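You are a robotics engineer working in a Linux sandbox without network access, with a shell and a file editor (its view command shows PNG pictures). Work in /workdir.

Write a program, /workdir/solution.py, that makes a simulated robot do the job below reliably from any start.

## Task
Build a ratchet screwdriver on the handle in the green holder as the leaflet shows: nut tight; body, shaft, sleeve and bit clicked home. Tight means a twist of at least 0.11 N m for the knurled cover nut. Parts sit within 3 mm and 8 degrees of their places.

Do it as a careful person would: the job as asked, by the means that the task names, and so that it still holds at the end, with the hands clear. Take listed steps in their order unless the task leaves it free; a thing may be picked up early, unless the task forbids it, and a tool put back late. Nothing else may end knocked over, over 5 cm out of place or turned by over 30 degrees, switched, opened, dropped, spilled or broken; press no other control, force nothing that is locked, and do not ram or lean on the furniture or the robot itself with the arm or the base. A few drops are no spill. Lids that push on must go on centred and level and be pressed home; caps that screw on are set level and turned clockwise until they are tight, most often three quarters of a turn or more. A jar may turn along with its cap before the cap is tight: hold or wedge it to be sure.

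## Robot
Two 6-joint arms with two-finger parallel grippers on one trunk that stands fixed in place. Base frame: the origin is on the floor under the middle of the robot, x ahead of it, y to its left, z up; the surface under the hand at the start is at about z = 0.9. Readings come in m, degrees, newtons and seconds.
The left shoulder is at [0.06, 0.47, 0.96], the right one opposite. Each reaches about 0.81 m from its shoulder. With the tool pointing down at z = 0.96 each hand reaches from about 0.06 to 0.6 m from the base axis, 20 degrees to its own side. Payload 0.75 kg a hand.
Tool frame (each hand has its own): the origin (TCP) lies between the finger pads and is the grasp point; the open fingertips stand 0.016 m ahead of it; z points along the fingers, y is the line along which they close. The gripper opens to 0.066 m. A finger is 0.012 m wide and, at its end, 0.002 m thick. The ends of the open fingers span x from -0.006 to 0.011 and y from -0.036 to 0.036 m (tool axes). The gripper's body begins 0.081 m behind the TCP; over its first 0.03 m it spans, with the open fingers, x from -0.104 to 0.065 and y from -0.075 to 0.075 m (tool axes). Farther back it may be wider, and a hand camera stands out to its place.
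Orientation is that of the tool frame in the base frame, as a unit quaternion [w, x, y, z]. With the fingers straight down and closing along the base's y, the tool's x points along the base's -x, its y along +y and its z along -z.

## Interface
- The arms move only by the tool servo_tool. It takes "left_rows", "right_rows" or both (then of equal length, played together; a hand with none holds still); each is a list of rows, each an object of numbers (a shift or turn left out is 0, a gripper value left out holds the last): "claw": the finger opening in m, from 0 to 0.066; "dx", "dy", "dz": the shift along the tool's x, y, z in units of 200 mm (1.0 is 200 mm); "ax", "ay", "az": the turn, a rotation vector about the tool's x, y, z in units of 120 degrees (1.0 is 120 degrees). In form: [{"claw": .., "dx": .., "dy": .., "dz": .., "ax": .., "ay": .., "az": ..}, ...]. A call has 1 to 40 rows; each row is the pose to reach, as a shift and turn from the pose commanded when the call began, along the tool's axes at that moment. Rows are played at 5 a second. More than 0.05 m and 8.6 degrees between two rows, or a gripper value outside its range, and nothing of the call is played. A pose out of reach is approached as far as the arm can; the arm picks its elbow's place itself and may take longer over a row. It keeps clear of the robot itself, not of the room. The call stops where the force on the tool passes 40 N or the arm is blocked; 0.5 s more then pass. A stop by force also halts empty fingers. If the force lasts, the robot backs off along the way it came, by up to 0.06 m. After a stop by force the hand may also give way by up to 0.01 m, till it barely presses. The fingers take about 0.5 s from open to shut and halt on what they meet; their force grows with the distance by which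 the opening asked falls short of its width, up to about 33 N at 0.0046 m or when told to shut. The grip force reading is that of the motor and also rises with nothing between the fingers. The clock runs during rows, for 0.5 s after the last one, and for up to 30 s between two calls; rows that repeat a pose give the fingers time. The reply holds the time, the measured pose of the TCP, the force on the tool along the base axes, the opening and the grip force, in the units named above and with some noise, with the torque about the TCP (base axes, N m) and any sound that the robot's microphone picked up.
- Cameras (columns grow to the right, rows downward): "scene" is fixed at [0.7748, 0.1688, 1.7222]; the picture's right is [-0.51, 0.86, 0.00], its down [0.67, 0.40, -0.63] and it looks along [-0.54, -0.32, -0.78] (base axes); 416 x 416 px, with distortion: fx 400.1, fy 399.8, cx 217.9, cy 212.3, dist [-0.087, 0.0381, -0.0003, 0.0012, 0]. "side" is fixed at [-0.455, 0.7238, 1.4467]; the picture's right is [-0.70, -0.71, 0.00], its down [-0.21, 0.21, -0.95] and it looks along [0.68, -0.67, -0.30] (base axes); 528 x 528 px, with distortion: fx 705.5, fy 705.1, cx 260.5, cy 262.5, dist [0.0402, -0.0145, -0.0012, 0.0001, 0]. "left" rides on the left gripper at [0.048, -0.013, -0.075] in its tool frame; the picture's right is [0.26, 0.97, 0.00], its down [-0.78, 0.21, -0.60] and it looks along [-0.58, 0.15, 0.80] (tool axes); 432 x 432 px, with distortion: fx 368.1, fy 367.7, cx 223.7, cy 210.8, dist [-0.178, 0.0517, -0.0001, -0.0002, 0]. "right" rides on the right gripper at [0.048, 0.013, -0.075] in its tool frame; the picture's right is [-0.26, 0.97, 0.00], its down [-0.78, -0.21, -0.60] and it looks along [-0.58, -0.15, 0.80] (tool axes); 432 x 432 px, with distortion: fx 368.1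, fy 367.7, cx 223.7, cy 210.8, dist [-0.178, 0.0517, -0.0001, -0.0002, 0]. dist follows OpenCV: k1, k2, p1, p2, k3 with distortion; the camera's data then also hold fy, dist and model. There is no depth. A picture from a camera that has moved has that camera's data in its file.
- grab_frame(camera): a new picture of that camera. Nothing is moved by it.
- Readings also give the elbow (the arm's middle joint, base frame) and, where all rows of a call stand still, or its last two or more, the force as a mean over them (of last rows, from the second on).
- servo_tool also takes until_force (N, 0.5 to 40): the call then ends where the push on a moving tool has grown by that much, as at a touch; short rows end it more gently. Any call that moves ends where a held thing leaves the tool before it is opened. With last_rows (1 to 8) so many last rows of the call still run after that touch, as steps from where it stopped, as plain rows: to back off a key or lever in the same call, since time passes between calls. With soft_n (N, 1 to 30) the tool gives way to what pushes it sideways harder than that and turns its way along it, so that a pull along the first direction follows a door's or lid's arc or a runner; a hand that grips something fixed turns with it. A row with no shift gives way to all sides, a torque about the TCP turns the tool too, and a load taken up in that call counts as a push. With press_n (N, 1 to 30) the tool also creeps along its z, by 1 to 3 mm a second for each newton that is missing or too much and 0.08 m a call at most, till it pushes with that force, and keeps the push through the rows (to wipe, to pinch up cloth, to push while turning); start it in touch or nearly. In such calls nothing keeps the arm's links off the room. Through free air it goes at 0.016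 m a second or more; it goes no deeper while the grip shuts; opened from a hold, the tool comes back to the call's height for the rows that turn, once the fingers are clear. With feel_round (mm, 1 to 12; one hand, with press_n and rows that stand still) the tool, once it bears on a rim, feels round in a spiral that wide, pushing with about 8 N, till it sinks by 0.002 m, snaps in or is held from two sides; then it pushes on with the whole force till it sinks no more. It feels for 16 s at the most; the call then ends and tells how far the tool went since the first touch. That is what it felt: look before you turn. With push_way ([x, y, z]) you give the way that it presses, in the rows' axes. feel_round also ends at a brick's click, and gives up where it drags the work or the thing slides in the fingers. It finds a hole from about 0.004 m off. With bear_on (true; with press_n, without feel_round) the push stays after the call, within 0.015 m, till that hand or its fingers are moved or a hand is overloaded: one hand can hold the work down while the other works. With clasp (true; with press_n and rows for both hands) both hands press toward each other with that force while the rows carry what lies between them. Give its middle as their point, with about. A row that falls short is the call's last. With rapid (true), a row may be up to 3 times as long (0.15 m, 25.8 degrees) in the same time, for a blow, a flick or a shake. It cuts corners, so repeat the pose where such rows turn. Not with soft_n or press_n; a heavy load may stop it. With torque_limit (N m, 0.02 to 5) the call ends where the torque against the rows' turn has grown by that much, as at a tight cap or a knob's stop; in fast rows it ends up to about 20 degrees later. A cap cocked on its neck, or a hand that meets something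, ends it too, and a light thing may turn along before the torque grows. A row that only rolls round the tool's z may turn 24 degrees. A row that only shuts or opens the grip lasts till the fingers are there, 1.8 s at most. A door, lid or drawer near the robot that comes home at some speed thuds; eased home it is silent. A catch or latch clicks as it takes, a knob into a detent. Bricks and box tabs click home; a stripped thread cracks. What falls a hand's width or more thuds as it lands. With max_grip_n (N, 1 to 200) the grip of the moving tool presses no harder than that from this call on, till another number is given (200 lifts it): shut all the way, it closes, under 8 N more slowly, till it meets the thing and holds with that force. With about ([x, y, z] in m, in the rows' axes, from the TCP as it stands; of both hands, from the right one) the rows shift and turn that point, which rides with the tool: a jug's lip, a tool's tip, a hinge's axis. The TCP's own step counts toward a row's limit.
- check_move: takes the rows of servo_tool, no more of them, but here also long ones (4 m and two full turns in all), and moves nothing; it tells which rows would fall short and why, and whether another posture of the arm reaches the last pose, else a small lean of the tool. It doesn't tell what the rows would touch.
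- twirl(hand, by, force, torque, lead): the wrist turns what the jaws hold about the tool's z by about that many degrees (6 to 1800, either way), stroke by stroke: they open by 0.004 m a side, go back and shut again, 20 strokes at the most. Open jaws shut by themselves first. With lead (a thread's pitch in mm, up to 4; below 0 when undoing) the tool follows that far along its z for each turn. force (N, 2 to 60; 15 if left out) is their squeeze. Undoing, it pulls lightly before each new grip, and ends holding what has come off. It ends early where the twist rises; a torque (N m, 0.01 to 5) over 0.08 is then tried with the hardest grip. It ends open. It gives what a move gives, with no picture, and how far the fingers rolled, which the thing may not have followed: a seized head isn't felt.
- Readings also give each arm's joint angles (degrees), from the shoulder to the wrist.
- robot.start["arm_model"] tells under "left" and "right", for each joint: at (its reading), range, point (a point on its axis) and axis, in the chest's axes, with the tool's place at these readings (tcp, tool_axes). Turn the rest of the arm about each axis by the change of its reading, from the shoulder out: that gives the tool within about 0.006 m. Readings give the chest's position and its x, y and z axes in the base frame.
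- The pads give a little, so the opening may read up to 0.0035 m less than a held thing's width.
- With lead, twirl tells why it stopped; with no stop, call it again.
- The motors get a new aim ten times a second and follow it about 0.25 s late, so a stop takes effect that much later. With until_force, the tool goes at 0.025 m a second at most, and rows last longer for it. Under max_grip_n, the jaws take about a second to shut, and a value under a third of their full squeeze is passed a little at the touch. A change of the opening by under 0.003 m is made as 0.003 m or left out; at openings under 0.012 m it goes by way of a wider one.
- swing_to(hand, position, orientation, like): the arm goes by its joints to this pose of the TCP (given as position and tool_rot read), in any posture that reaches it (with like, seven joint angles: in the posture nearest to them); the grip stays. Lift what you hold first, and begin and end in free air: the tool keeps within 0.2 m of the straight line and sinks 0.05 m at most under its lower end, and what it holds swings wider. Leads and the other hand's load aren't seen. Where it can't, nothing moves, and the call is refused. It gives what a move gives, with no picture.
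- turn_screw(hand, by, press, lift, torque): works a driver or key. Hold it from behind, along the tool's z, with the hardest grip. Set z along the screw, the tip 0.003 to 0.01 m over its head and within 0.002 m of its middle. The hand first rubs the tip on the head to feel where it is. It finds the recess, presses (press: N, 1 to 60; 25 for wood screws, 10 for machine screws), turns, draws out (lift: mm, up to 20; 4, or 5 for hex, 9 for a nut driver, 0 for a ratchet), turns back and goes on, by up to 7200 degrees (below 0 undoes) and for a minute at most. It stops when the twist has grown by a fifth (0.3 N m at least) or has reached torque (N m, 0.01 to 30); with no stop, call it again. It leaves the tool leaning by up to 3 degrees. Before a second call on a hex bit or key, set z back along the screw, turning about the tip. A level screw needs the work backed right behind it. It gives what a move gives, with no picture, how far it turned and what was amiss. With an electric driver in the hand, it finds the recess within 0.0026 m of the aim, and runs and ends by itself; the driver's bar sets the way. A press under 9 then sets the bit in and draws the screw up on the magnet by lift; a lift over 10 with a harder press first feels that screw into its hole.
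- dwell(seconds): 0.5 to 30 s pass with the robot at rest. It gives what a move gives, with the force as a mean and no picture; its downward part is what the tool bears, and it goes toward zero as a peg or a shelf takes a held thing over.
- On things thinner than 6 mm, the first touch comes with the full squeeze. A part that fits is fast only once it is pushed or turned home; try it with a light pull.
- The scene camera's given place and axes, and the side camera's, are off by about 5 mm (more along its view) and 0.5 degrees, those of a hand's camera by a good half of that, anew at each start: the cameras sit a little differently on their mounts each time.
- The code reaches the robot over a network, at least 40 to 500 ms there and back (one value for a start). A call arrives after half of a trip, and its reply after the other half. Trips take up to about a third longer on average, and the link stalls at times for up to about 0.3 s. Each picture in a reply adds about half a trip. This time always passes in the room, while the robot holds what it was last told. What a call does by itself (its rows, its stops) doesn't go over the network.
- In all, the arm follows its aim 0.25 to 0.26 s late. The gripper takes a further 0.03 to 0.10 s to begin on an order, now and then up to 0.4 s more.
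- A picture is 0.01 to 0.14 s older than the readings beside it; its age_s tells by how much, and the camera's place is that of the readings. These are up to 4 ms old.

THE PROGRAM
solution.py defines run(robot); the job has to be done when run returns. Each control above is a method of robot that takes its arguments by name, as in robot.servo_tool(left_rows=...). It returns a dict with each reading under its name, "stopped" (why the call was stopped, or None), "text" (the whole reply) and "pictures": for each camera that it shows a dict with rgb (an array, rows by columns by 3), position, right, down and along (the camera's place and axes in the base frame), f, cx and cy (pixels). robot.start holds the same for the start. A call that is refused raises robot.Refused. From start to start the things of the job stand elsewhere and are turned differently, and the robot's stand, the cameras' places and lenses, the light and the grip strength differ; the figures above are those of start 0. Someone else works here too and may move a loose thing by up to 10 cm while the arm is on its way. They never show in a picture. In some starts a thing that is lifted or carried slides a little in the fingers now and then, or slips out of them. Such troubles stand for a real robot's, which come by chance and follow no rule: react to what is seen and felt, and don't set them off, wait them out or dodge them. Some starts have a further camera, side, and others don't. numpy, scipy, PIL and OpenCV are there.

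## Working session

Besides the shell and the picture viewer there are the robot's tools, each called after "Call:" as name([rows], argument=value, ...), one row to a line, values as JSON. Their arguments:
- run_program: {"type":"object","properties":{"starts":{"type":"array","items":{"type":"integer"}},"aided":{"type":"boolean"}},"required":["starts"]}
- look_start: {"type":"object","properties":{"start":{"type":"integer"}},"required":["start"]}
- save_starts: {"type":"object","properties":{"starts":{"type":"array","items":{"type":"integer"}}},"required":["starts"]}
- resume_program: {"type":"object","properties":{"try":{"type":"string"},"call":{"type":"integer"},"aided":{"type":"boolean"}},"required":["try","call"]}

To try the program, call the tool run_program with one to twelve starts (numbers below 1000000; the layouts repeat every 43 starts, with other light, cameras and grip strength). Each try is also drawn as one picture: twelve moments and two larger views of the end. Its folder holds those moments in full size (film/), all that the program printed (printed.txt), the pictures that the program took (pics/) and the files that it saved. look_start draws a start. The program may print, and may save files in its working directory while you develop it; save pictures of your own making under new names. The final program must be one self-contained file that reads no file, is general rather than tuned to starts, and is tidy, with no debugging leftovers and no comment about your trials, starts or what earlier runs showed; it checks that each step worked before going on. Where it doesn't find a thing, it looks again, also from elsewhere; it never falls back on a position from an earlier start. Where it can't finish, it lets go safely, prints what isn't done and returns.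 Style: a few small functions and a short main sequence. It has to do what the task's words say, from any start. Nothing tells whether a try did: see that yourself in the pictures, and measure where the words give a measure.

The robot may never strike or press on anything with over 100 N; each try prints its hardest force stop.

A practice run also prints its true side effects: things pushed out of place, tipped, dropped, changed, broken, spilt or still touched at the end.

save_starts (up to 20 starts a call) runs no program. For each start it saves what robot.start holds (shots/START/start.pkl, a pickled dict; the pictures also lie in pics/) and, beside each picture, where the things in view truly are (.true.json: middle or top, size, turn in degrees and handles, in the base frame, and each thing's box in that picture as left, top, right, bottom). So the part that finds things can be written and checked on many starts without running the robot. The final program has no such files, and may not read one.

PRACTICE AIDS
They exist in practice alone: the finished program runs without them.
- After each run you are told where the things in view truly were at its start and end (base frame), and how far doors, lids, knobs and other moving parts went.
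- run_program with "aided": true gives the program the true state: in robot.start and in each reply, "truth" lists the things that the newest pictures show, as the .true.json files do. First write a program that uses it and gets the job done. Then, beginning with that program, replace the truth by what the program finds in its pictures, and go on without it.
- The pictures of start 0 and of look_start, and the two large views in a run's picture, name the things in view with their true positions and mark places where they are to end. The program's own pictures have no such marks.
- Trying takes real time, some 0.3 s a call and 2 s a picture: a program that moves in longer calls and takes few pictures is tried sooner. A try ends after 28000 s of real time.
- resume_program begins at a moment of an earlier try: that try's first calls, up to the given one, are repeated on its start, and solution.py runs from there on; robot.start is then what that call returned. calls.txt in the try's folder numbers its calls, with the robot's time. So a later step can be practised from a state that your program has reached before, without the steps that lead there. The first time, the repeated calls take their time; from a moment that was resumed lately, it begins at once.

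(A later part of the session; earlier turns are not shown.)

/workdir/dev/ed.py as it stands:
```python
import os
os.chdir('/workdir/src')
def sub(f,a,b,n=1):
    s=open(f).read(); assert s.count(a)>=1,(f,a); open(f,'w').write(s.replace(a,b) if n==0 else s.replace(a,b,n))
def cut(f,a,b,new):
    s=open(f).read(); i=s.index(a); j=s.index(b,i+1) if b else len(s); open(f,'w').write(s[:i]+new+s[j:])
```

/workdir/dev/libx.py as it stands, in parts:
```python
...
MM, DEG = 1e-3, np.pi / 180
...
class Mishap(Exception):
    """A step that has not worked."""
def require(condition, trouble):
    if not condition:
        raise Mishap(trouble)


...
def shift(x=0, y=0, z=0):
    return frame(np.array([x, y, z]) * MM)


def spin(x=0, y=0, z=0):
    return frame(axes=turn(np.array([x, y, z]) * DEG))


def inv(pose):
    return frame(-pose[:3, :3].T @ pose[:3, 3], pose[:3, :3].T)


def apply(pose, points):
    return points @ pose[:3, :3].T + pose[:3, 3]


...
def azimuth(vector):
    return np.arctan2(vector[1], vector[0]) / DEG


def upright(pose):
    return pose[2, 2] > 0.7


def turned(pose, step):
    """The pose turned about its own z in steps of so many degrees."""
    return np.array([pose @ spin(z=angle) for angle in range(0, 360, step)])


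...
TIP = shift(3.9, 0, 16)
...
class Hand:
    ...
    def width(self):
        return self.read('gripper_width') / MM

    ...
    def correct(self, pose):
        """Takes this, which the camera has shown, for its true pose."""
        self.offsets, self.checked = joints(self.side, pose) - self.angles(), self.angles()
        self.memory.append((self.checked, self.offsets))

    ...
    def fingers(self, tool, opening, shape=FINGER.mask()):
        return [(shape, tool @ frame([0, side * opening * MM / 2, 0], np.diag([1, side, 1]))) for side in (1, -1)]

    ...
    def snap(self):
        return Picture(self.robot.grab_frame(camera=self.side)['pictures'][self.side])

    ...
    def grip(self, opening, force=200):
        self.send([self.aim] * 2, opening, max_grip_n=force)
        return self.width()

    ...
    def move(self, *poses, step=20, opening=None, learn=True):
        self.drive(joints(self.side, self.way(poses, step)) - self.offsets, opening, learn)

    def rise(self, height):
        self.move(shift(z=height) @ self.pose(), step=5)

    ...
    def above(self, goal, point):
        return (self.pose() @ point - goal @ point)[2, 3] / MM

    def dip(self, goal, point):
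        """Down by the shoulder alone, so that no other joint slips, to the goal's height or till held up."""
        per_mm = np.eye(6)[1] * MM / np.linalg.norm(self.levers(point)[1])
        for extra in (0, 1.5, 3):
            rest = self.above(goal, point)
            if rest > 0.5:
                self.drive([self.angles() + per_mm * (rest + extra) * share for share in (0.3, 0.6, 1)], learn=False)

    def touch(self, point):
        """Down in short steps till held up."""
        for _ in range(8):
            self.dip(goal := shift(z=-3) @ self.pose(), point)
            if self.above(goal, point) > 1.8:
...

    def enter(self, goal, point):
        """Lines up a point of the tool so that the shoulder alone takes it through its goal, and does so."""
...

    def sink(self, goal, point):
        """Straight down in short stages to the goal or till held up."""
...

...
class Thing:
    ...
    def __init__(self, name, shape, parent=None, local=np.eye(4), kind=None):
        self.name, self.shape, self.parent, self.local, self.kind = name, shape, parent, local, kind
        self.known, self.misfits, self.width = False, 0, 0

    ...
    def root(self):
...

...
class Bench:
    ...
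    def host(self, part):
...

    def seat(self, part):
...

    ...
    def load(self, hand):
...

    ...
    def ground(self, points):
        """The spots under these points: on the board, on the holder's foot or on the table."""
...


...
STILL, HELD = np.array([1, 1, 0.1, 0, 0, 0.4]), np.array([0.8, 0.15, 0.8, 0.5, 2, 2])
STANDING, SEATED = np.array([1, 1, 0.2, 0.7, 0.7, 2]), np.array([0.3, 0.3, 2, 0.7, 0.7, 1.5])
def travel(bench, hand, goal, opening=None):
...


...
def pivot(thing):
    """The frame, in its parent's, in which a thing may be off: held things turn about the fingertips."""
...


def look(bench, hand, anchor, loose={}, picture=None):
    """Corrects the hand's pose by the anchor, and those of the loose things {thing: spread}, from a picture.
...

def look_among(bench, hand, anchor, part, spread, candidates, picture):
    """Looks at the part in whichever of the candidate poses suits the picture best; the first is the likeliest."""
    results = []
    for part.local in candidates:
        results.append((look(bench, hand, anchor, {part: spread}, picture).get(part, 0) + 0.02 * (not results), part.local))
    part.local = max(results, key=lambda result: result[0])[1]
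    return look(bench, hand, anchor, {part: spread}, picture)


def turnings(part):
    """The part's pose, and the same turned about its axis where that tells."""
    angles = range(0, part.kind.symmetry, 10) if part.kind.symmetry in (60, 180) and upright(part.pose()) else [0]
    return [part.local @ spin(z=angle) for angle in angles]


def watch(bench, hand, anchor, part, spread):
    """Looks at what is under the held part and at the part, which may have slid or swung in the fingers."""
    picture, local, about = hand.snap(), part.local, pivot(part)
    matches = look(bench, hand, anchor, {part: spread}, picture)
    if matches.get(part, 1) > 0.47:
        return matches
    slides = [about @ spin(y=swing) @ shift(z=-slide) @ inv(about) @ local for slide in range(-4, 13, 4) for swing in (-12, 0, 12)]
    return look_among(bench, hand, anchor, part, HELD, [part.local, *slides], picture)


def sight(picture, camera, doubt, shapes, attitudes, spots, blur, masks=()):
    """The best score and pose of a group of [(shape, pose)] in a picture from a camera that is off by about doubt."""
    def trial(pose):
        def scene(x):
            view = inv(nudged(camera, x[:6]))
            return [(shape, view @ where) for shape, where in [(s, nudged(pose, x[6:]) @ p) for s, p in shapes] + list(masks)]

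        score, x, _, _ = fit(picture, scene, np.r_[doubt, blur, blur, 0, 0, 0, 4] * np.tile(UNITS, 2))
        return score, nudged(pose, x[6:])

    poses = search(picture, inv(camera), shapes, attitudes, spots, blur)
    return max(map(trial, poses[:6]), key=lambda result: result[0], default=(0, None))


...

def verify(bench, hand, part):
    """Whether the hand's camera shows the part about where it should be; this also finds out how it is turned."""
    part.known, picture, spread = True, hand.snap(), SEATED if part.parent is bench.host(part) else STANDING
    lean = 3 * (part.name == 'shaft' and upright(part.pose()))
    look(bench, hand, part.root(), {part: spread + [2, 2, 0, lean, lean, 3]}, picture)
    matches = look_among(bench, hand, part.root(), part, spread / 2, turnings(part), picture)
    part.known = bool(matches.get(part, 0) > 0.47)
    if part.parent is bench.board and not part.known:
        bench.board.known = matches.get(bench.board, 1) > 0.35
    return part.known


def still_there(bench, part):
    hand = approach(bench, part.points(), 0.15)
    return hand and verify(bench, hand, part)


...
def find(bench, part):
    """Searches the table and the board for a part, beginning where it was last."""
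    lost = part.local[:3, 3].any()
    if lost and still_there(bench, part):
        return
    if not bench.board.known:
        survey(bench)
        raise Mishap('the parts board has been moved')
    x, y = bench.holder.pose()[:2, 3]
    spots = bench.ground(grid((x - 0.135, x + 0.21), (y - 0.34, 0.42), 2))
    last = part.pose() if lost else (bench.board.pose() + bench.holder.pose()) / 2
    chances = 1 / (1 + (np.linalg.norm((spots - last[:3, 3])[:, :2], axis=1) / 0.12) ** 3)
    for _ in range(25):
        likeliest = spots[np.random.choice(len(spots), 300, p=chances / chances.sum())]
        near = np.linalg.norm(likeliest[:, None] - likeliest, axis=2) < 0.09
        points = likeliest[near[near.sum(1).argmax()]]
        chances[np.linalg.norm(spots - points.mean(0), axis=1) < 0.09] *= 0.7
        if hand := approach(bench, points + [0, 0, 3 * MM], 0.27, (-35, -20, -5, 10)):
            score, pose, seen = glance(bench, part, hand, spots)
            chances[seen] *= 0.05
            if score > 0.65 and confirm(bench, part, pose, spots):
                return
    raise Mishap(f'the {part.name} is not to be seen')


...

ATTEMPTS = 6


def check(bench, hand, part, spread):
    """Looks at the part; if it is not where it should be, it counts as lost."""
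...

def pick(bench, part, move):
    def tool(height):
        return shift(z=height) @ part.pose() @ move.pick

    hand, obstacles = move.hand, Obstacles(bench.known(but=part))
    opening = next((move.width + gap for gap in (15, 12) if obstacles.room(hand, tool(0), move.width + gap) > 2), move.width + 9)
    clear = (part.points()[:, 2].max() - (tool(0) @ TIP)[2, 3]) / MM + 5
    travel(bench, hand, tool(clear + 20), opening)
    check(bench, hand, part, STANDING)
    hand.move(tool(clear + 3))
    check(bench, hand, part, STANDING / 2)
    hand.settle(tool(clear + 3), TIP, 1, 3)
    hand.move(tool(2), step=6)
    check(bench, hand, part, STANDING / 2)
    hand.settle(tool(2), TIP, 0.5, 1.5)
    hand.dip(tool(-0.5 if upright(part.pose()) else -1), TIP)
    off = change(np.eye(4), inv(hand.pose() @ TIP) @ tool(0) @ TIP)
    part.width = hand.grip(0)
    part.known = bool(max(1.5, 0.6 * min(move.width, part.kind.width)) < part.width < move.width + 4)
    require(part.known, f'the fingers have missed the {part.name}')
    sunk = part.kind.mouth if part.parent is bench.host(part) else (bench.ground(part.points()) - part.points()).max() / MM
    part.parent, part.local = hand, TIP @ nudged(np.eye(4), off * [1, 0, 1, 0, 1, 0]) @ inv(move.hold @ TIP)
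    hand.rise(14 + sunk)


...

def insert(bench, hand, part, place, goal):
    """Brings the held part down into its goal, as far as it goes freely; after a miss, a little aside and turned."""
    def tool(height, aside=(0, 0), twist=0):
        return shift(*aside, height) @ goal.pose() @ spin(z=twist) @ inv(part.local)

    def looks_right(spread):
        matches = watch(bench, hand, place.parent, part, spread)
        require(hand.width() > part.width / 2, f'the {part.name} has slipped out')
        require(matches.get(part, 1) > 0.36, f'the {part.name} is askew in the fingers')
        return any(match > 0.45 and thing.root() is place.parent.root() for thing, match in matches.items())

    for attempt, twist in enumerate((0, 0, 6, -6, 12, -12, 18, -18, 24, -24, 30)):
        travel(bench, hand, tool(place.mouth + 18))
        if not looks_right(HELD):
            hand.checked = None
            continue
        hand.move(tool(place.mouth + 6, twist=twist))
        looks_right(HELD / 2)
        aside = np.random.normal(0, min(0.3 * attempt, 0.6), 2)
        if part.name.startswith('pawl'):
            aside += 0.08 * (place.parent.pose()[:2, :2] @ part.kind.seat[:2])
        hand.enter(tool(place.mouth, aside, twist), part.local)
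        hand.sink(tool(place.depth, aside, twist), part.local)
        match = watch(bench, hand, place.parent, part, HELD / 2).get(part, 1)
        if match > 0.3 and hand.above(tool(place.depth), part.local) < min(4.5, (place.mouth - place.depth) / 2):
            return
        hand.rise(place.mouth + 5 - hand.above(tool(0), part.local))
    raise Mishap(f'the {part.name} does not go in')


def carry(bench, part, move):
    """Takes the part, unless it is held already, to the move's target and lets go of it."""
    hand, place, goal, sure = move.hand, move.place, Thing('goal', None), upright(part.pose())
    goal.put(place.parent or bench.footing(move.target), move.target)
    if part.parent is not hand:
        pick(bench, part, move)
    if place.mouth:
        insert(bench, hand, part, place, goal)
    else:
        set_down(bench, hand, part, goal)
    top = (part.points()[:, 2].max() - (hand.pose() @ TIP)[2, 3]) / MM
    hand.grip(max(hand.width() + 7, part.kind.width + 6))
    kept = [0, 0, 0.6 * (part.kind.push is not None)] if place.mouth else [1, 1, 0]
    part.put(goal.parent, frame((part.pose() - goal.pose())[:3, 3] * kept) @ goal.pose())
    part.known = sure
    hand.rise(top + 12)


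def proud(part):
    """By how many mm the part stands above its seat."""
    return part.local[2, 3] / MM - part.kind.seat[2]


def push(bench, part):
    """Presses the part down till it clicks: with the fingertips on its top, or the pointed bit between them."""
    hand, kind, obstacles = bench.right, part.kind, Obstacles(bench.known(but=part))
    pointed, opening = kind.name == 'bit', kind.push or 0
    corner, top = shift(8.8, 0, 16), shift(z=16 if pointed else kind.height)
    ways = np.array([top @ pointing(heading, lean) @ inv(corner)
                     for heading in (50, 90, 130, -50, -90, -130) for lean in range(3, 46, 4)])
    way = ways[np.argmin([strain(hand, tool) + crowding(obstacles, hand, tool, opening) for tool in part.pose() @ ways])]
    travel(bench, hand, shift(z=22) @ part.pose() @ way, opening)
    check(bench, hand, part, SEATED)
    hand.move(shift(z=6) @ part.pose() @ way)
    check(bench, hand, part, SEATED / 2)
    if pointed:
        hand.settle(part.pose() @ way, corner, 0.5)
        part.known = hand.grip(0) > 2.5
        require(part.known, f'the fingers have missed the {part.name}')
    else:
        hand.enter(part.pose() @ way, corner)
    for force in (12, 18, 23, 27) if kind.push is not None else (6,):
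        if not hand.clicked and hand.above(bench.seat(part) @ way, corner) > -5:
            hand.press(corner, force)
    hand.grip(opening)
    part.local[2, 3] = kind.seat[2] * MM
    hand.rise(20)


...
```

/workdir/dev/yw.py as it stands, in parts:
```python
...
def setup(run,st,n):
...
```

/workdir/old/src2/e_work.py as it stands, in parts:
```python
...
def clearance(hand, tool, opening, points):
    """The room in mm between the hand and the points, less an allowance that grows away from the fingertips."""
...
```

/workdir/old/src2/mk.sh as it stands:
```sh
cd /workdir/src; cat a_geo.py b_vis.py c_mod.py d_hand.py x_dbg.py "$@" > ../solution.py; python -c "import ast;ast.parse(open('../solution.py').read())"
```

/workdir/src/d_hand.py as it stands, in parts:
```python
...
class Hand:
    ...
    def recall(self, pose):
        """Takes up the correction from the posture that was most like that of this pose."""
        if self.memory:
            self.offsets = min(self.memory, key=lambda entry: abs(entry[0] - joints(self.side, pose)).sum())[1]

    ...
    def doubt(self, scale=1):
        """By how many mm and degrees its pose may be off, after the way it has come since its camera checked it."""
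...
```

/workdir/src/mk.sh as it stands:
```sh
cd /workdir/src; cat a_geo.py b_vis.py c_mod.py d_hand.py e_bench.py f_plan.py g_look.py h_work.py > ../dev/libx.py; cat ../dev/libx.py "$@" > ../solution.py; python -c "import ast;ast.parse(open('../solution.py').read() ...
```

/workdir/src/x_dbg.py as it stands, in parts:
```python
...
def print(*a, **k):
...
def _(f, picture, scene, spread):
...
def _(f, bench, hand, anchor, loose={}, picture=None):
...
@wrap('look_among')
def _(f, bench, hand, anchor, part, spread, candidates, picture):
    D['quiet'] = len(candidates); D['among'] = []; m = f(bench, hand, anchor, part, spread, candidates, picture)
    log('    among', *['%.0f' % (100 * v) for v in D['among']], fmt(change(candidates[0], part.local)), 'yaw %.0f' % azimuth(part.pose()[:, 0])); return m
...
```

```bash
cd /workdir/dev; cat > sh3.py <<'E'
from yw import *
D=pickle.load(open('sh1.pkl','rb'))
for run,n,pose,nominal,yaw,tilt,k in D:
    if k!='held': continue
    b,h,pic=setup(run,'shaft',n); p=b.parts[7]; p.parent=h; out=[]
    for dz in (-3,0,3):
        p.local=nominal@shift(z=dz); look(b,h,b.parts[4],{p:HELD},pic); m=look(b,h,b.parts[4],{p:HELD/2},pic)
        out.append('%.2f z%.1f'%(m[p],(inv(nominal)@p.local)[2,3]/MM))
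    base=p.local; ys=[]
    for a in range(0,60,10):
        p.local=base@spin(z=a); m=look(b,h,b.parts[4],{p:HELD/2},pic); ys.append('%d:%.0f'%((azimuth(p.pose()[:,0])-yaw-90+30)%60-30,100*m[p]))
    print(run[4:],n,*out,'|',*ys,flush=True)
E
python sh3.py
```

```text
start0 164 0.63 z3.2 0.63 z3.4 0.62 z3.4 | 0:63 9:49 20:42 -29:46 -19:52 -8:50
start0 165 0.58 z3.1 0.59 z3.1 0.59 z3.4 | 0:59 9:48 19:43 -29:45 -20:51 -8:48
start1 106 0.71 z-0.7 0.70 z0.0 0.67 z0.6 | -1:67 7:56 18:52 28:51 -20:51 -10:61
start1 107 0.66 z-0.8 0.65 z0.1 0.64 z0.4 | -2:64 6:52 17:51 27:48 -22:52 -11:56
start2 97 0.71 z0.0 0.72 z0.2 0.71 z0.5 | 0:71 9:64 19:60 29:63 -20:63 -10:63
start2 98 0.73 z-0.0 0.73 z0.2 0.72 z0.9 | 0:72 8:61 19:61 29:62 -20:60 -6:68
start3 115 0.57 z-1.1 0.55 z-0.5 0.46 z2.7 | 27:46 -22:49 -12:51 -2:59 6:48 17:47
start3 116 0.58 z-1.1 0.55 z-0.6 0.59 z-1.0 | -23:59 -13:56 -3:67 5:58 16:56 26:55
start6 143 0.60 z-0.0 0.65 z1.0 0.66 z1.4 | 0:66 10:55 21:53 -28:54 -18:58 -8:58
start6 144 0.61 z0.3 0.61 z0.8 0.63 z1.3 | 0:63 10:54 20:53 -29:52 -19:55 -8:55
start9 124 0.52 z0.1 0.59 z2.1 0.61 z3.0 | 0:61 9:55 19:49 29:51 -20:56 -9:54
start9 125 0.49 z-0.4 0.53 z1.2 0.58 z3.0 | 0:59 10:51 21:45 -28:48 -18:52 -8:50
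start11 119 0.70 z2.3 0.69 z2.5 0.67 z3.0 | 1:68 11:57 21:49 -28:47 -17:46 -6:52
start11 120 0.64 z2.3 0.63 z2.5 0.63 z3.1 | 1:63 10:54 21:48 -29:48 -18:47 -1:61
start12 113 0.58 z-1.0 0.59 z-0.4 0.59 z-0.3 | -1:59 7:52 18:49 28:50 -21:52 -11:52
start12 114 0.58 z-0.4 0.56 z-0.5 0.58 z-0.4 | 0:58 9:50 19:49 -29:49 -20:50 -9:47
start14 116 0.55 z0.6 0.54 z0.7 0.55 z1.5 | -1:55 8:42 19:40 29:41 -21:45 -10:44
start14 117 0.53 z0.3 0.53 z0.5 0.53 z1.4 | 1:53 10:43 21:43 -28:44 -19:45 -8:43
```

```bash
cd /workdir/src; PYTHONPATH=../dev python - <<'E'
from ed import *
cut('g_look.py','def look_among(','def sight(','''def look_among(bench, hand, anchor, part, spread, candidates, picture):
    """Looks at the part in whichever of the candidate poses suits the picture best; the first is the likeliest."""
    results = []
    for part.local in candidates:
        results.append((look(bench, hand, anchor, {part: spread}, picture).get(part, 0) + 0.03 * (not results), part.local))
    part.local = max(results, key=lambda result: result[0])[1]
    return look(bench, hand, anchor, {part: spread}, picture)


def turnings(part):
    """The part's pose, and the same turned about its axis where that tells."""
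    angles = range(0, part.kind.symmetry, 10) if part.kind.symmetry in (60, 180) and upright(part.pose()) else [0]
    return [part.local @ spin(z=angle) for angle in angles]


def watch(bench, hand, anchor, part, spread, closely=False):
    """Looks at what is under the held part and at the part, which may have slid, swung or rolled in the fingers."""
    picture, local, about = hand.snap(), part.local, pivot(part)
    matches = look(bench, hand, anchor, {part: spread}, picture)
    if matches.get(part, 1) < 0.47:
        slides = [about @ spin(y=swing) @ shift(z=-slide) @ inv(about) @ local for slide in range(-4, 13, 4) for swing in (-12, 0, 12)]
        matches = look_among(bench, hand, anchor, part, HELD, [part.local, *slides], picture)
    if closely and part in matches:
        look_among(bench, hand, anchor, part, spread, turnings(part), picture)
        matches = look_among(bench, hand, anchor, part, spread, [part.local @ shift(z=z) for z in (0, -2.5, 2.5)], picture)
    return matches


''')
cut('g_look.py','def verify(','def still_there(','''def verify(bench, hand, part):
    """Whether the hand's camera shows the part about where it should be; this also finds out how it is turned."""
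    part.known, picture, seated = True, hand.snap(), part.parent is bench.host(part)
    spread, lean = SEATED if seated else STANDING, 3 * (part.name == 'shaft' and upright(part.pose()))
    heights = range(part.kind.seat[2].__floor__(), 0)
    look_among(bench, hand, part.root(), part, spread + [2, 2, 0, lean, lean, 3] * np.array(not seated),
               [shift(z=z) @ part.local for z in (0, *heights)], picture)
    matches = look_among(bench, hand, part.root(), part, spread / 2, turnings(part), picture)
    part.known = bool(matches.get(part, 0) > 0.47)
    if part.parent is bench.board and not part.known:
        bench.board.known = matches.get(bench.board, 1) > 0.35
    return part.known


''')
cut('g_look.py','def verify(','def still_there(','''def proud(part):
    """By how many mm the part stands above its seat."""
    return part.local[2, 3] / MM - part.kind.seat[2]


def verify(bench, hand, part):
    """Whether the hand's camera shows the part about where it should be; this also finds out how it sits."""
    part.known, picture, spread = True, hand.snap(), SEATED if part.parent is bench.host(part) else STANDING
    if spread is SEATED:
        heights = [shift(z=height - proud(part)) @ part.local for height in np.arange(part.kind.mouth - 1, -2, -3)]
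        look_among(bench, hand, part, part, spread, [part.local, *heights], picture)
    else:
        lean = 4 if part.name == 'shaft' and upright(part.pose()) else 0.7
        look(bench, hand, part.root(), {part: np.array([3, 3, 0.1, lean, lean, 5])}, picture)
    matches = look_among(bench, hand, part.root(), part, spread / 2, turnings(part), picture)
    part.known = bool(matches.get(part, 0) > 0.47)
    if part.parent is bench.board and not part.known:
        bench.board.known = matches.get(bench.board, 1) > 0.35
    return part.known


''')
cut('h_work.py','def proud(','def push(','')
sub('g_look.py','''    lost = part.local[:3, 3].any()
    if lost and still_there(bench, part):
        return
''','''    lost, missed, part.missed = part.local[:3, 3].any(), part.missed, False
    if lost and not missed and still_there(bench, part):
        return
''')
sub('e_bench.py','self.known, self.misfits, self.width = False, 0, 0','self.known, self.missed, self.misfits, self.width = False, False, 0, 0')
sub('h_work.py','''        part.known = hand.grip(0) > 2.5
        require''','''        part.known = hand.grip(0) > 2.5
        part.missed = not part.known
        require''')
# pick: feel for the ground
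sub('h_work.py','''    hand.dip(tool(-0.5 if upright(part.pose()) else -1), TIP)
''','''    if clearance(bench, hand, tool(0)) > 1.5:
        hand.dip(tool(-0.5), TIP)
    else:
        hand.touch(TIP)
        hand.correct(shift(z=-np.clip(clearance(bench, hand, hand.pose()), -3, 3)) @ hand.pose())
''')
sub('h_work.py','''def pick(''','''def clearance(bench, hand, tool):
    """How many mm the fingers are above the ground, with the tool in this pose."""
    points = np.vstack([apply(pose, shape.skin) for shape, pose in hand.fingers(tool, hand.width())])
    return (points - bench.ground(points))[:, 2].min() / MM


def pick(''')
cut('h_work.py','def insert(','def carry(','''def insert(bench, hand, part, place, goal):
    """Brings the held part down into its goal, as far as it goes freely; after a miss, a little aside or turned."""
    def tool(height, aside=(0, 0), twist=0):
        return shift(*aside, height) @ goal.pose() @ spin(z=twist) @ inv(part.local)

    def looks_right(spread, closely=False):
        matches = watch(bench, hand, place.parent, part, spread, closely)
        require(hand.width() > part.width / 2, f'the {part.name} has slipped out')
        require(matches.get(part, 1) > 0.36, f'the {part.name} is askew in the fingers')
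        return any(match > 0.45 and thing.root() is place.parent.root() for thing, match in matches.items())

    drift = np.zeros(2)
    for attempt, (farther, twist) in enumerate(VARIATIONS):
        travel(bench, hand, tool(place.mouth + 18))
        if not looks_right(HELD, closely=attempt % 4 == 1 or not attempt and part.name == 'shaft'):
            hand.checked = None
            continue
        hand.move(tool(place.mouth + 6, twist=twist))
        looks_right(HELD / 2)
        sight = (goal.pose() - hand.pose() @ hand.mount)[:2, 3]
        aside = farther * sight / np.linalg.norm(sight) + np.random.normal(0, min(0.1 * attempt, 0.5), 2) - drift
        if part.name.startswith('pawl'):
            aside += 0.08 * (place.parent.pose()[:2, :2] @ part.kind.seat[:2])
        hand.enter(tool(place.mouth, aside, twist), part.local)
        hand.sink(tool(place.depth, aside, twist), part.local)
        match = watch(bench, hand, place.parent, part, HELD / 2).get(part, 1)
        if match > 0.3 and hand.above(tool(place.depth), part.local) < min(4.5, (place.mouth - place.depth) / 2):
            return
        drift = 0.6 * drift + 0.4 * np.clip((part.pose() - goal.pose())[:2, 3] / MM - aside, -2, 2)
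        hand.rise(place.mouth + 5 - hand.above(tool(0), part.local))
    raise Mishap(f'the {part.name} does not go in')


''')
sub('h_work.py','''ATTEMPTS = 6
''','''ATTEMPTS = 6
# for a part that does not go in: mm farther from the camera, which tells depth least well, and degrees of twist
VARIATIONS = (0, 0), (0, 0), (-1, 0), (1, 0), (0, 8), (0, -8), (-2, 0), (2, 0), (0, 16), (0, -16), (0, 24), (0, -24), (0, 30)
''')
sub('x_dbg.py',"def _(f, bench, hand, anchor, part, spread, candidates, picture):","def _(f, bench, hand, anchor, part, spread, candidates, picture):")
E
sh mk.sh x_dbg.py; python -m pyflakes ../dev/libx.py 2>&1 | head; grep -n "def look(" -A42 g_look.py
```

```text
python3.13: No module named pyflakes
36:def look(bench, hand, anchor, loose={}, picture=None):
37-    """Corrects the hand's pose by the anchor, and those of the loose things {thing: spread}, from a picture.
38-
39-    Returns how well the edges of each thing in view are matched."""
40-    picture, tool, things = picture or hand.snap(), hand.pose(), bench.known()
41-    loose = {**{thing: STILL for thing in things if thing.parent is None and thing is not anchor.root()},
42-             **{bench.handle: np.array([0.2, 0.2, 0.02, 0.4, 0.4, 0.7])}, **loose}
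43-    pivots, masks = [pivot(thing) for thing in loose], hand.fingers(inv(hand.mount), hand.width())
44-
45-    def locals_(x):
46-        return {thing: about @ nudged(np.eye(4), amounts) @ inv(about) @ thing.local
47-                for thing, about, amounts in zip(loose, pivots, x[6:].reshape(-1, 6))}
48-
49-    def scene(x):
50-        moved, poses = locals_(x), {None: np.eye(4), hand: nudged(tool, x[:6])}
51-        view = inv(poses[hand] @ hand.mount)
52-
53-        def placed(thing):
54-            if thing not in poses:
55-                poses[thing] = placed(thing.parent) @ moved.get(thing, thing.local)
56-            return poses[thing]
57-        return [(thing.shape, view @ placed(thing)) for thing in things] + masks
58-
59-    best = 0, None, dict.fromkeys(things, 0)
60-    for scale in (1, 3):
61-        spread = np.concatenate([hand.doubt(scale), *(scale * spread for spread in loose.values())])
62-        score, x, owners, match = fit(picture, scene, spread * np.tile(UNITS, 1 + len(loose)))
63-        score *= np.linalg.norm(x[:3]) < 3 * hand.doubt(3)[0] * MM + 3 * MM
64-        matches = {thing: match[owners == k].mean() for k, thing in enumerate(things) if (owners == k).sum() > 7}
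65-        if score > best[0] + 0.02:
66-            best = score, x, matches
67-        if score > 0.5 and all(matches.get(thing, 1) > 0.45 for thing in (anchor, *loose) if thing.parent):
68-            break
69-    score, x, matches = best
70-    if score > 0.3:
71-        for thing, local in locals_(x).items():
72-            thing.local = local
73-        if any(match > 0.45 for thing, match in matches.items() if thing.parent is not hand):
74-            hand.correct(nudged(tool, x[:6]))
75-    return matches
76-
77-
78-def look_among(bench, hand, anchor, part, spread, candidates, picture):
```

```bash
cd /workdir/src; PYTHONPATH=../dev python - <<'E'
from ed import *
sub('g_look.py','best = 0, None, dict.fromkeys(things, 0)','best = -1, None, None')
sub('g_look.py','''        score *= np.linalg.norm(x[:3]) < 3 * hand.doubt(3)[0] * MM + 3 * MM
''','''        if np.linalg.norm(x[:3]) / MM > 3 * hand.doubt(3)[0] + 2:
            score, match = 0, 0 * match
''')
sub('d_hand.py','min(self.memory, key','min(self.memory[::-1], key')
E
sh mk.sh x_dbg.py
```

```text
(no output)
```

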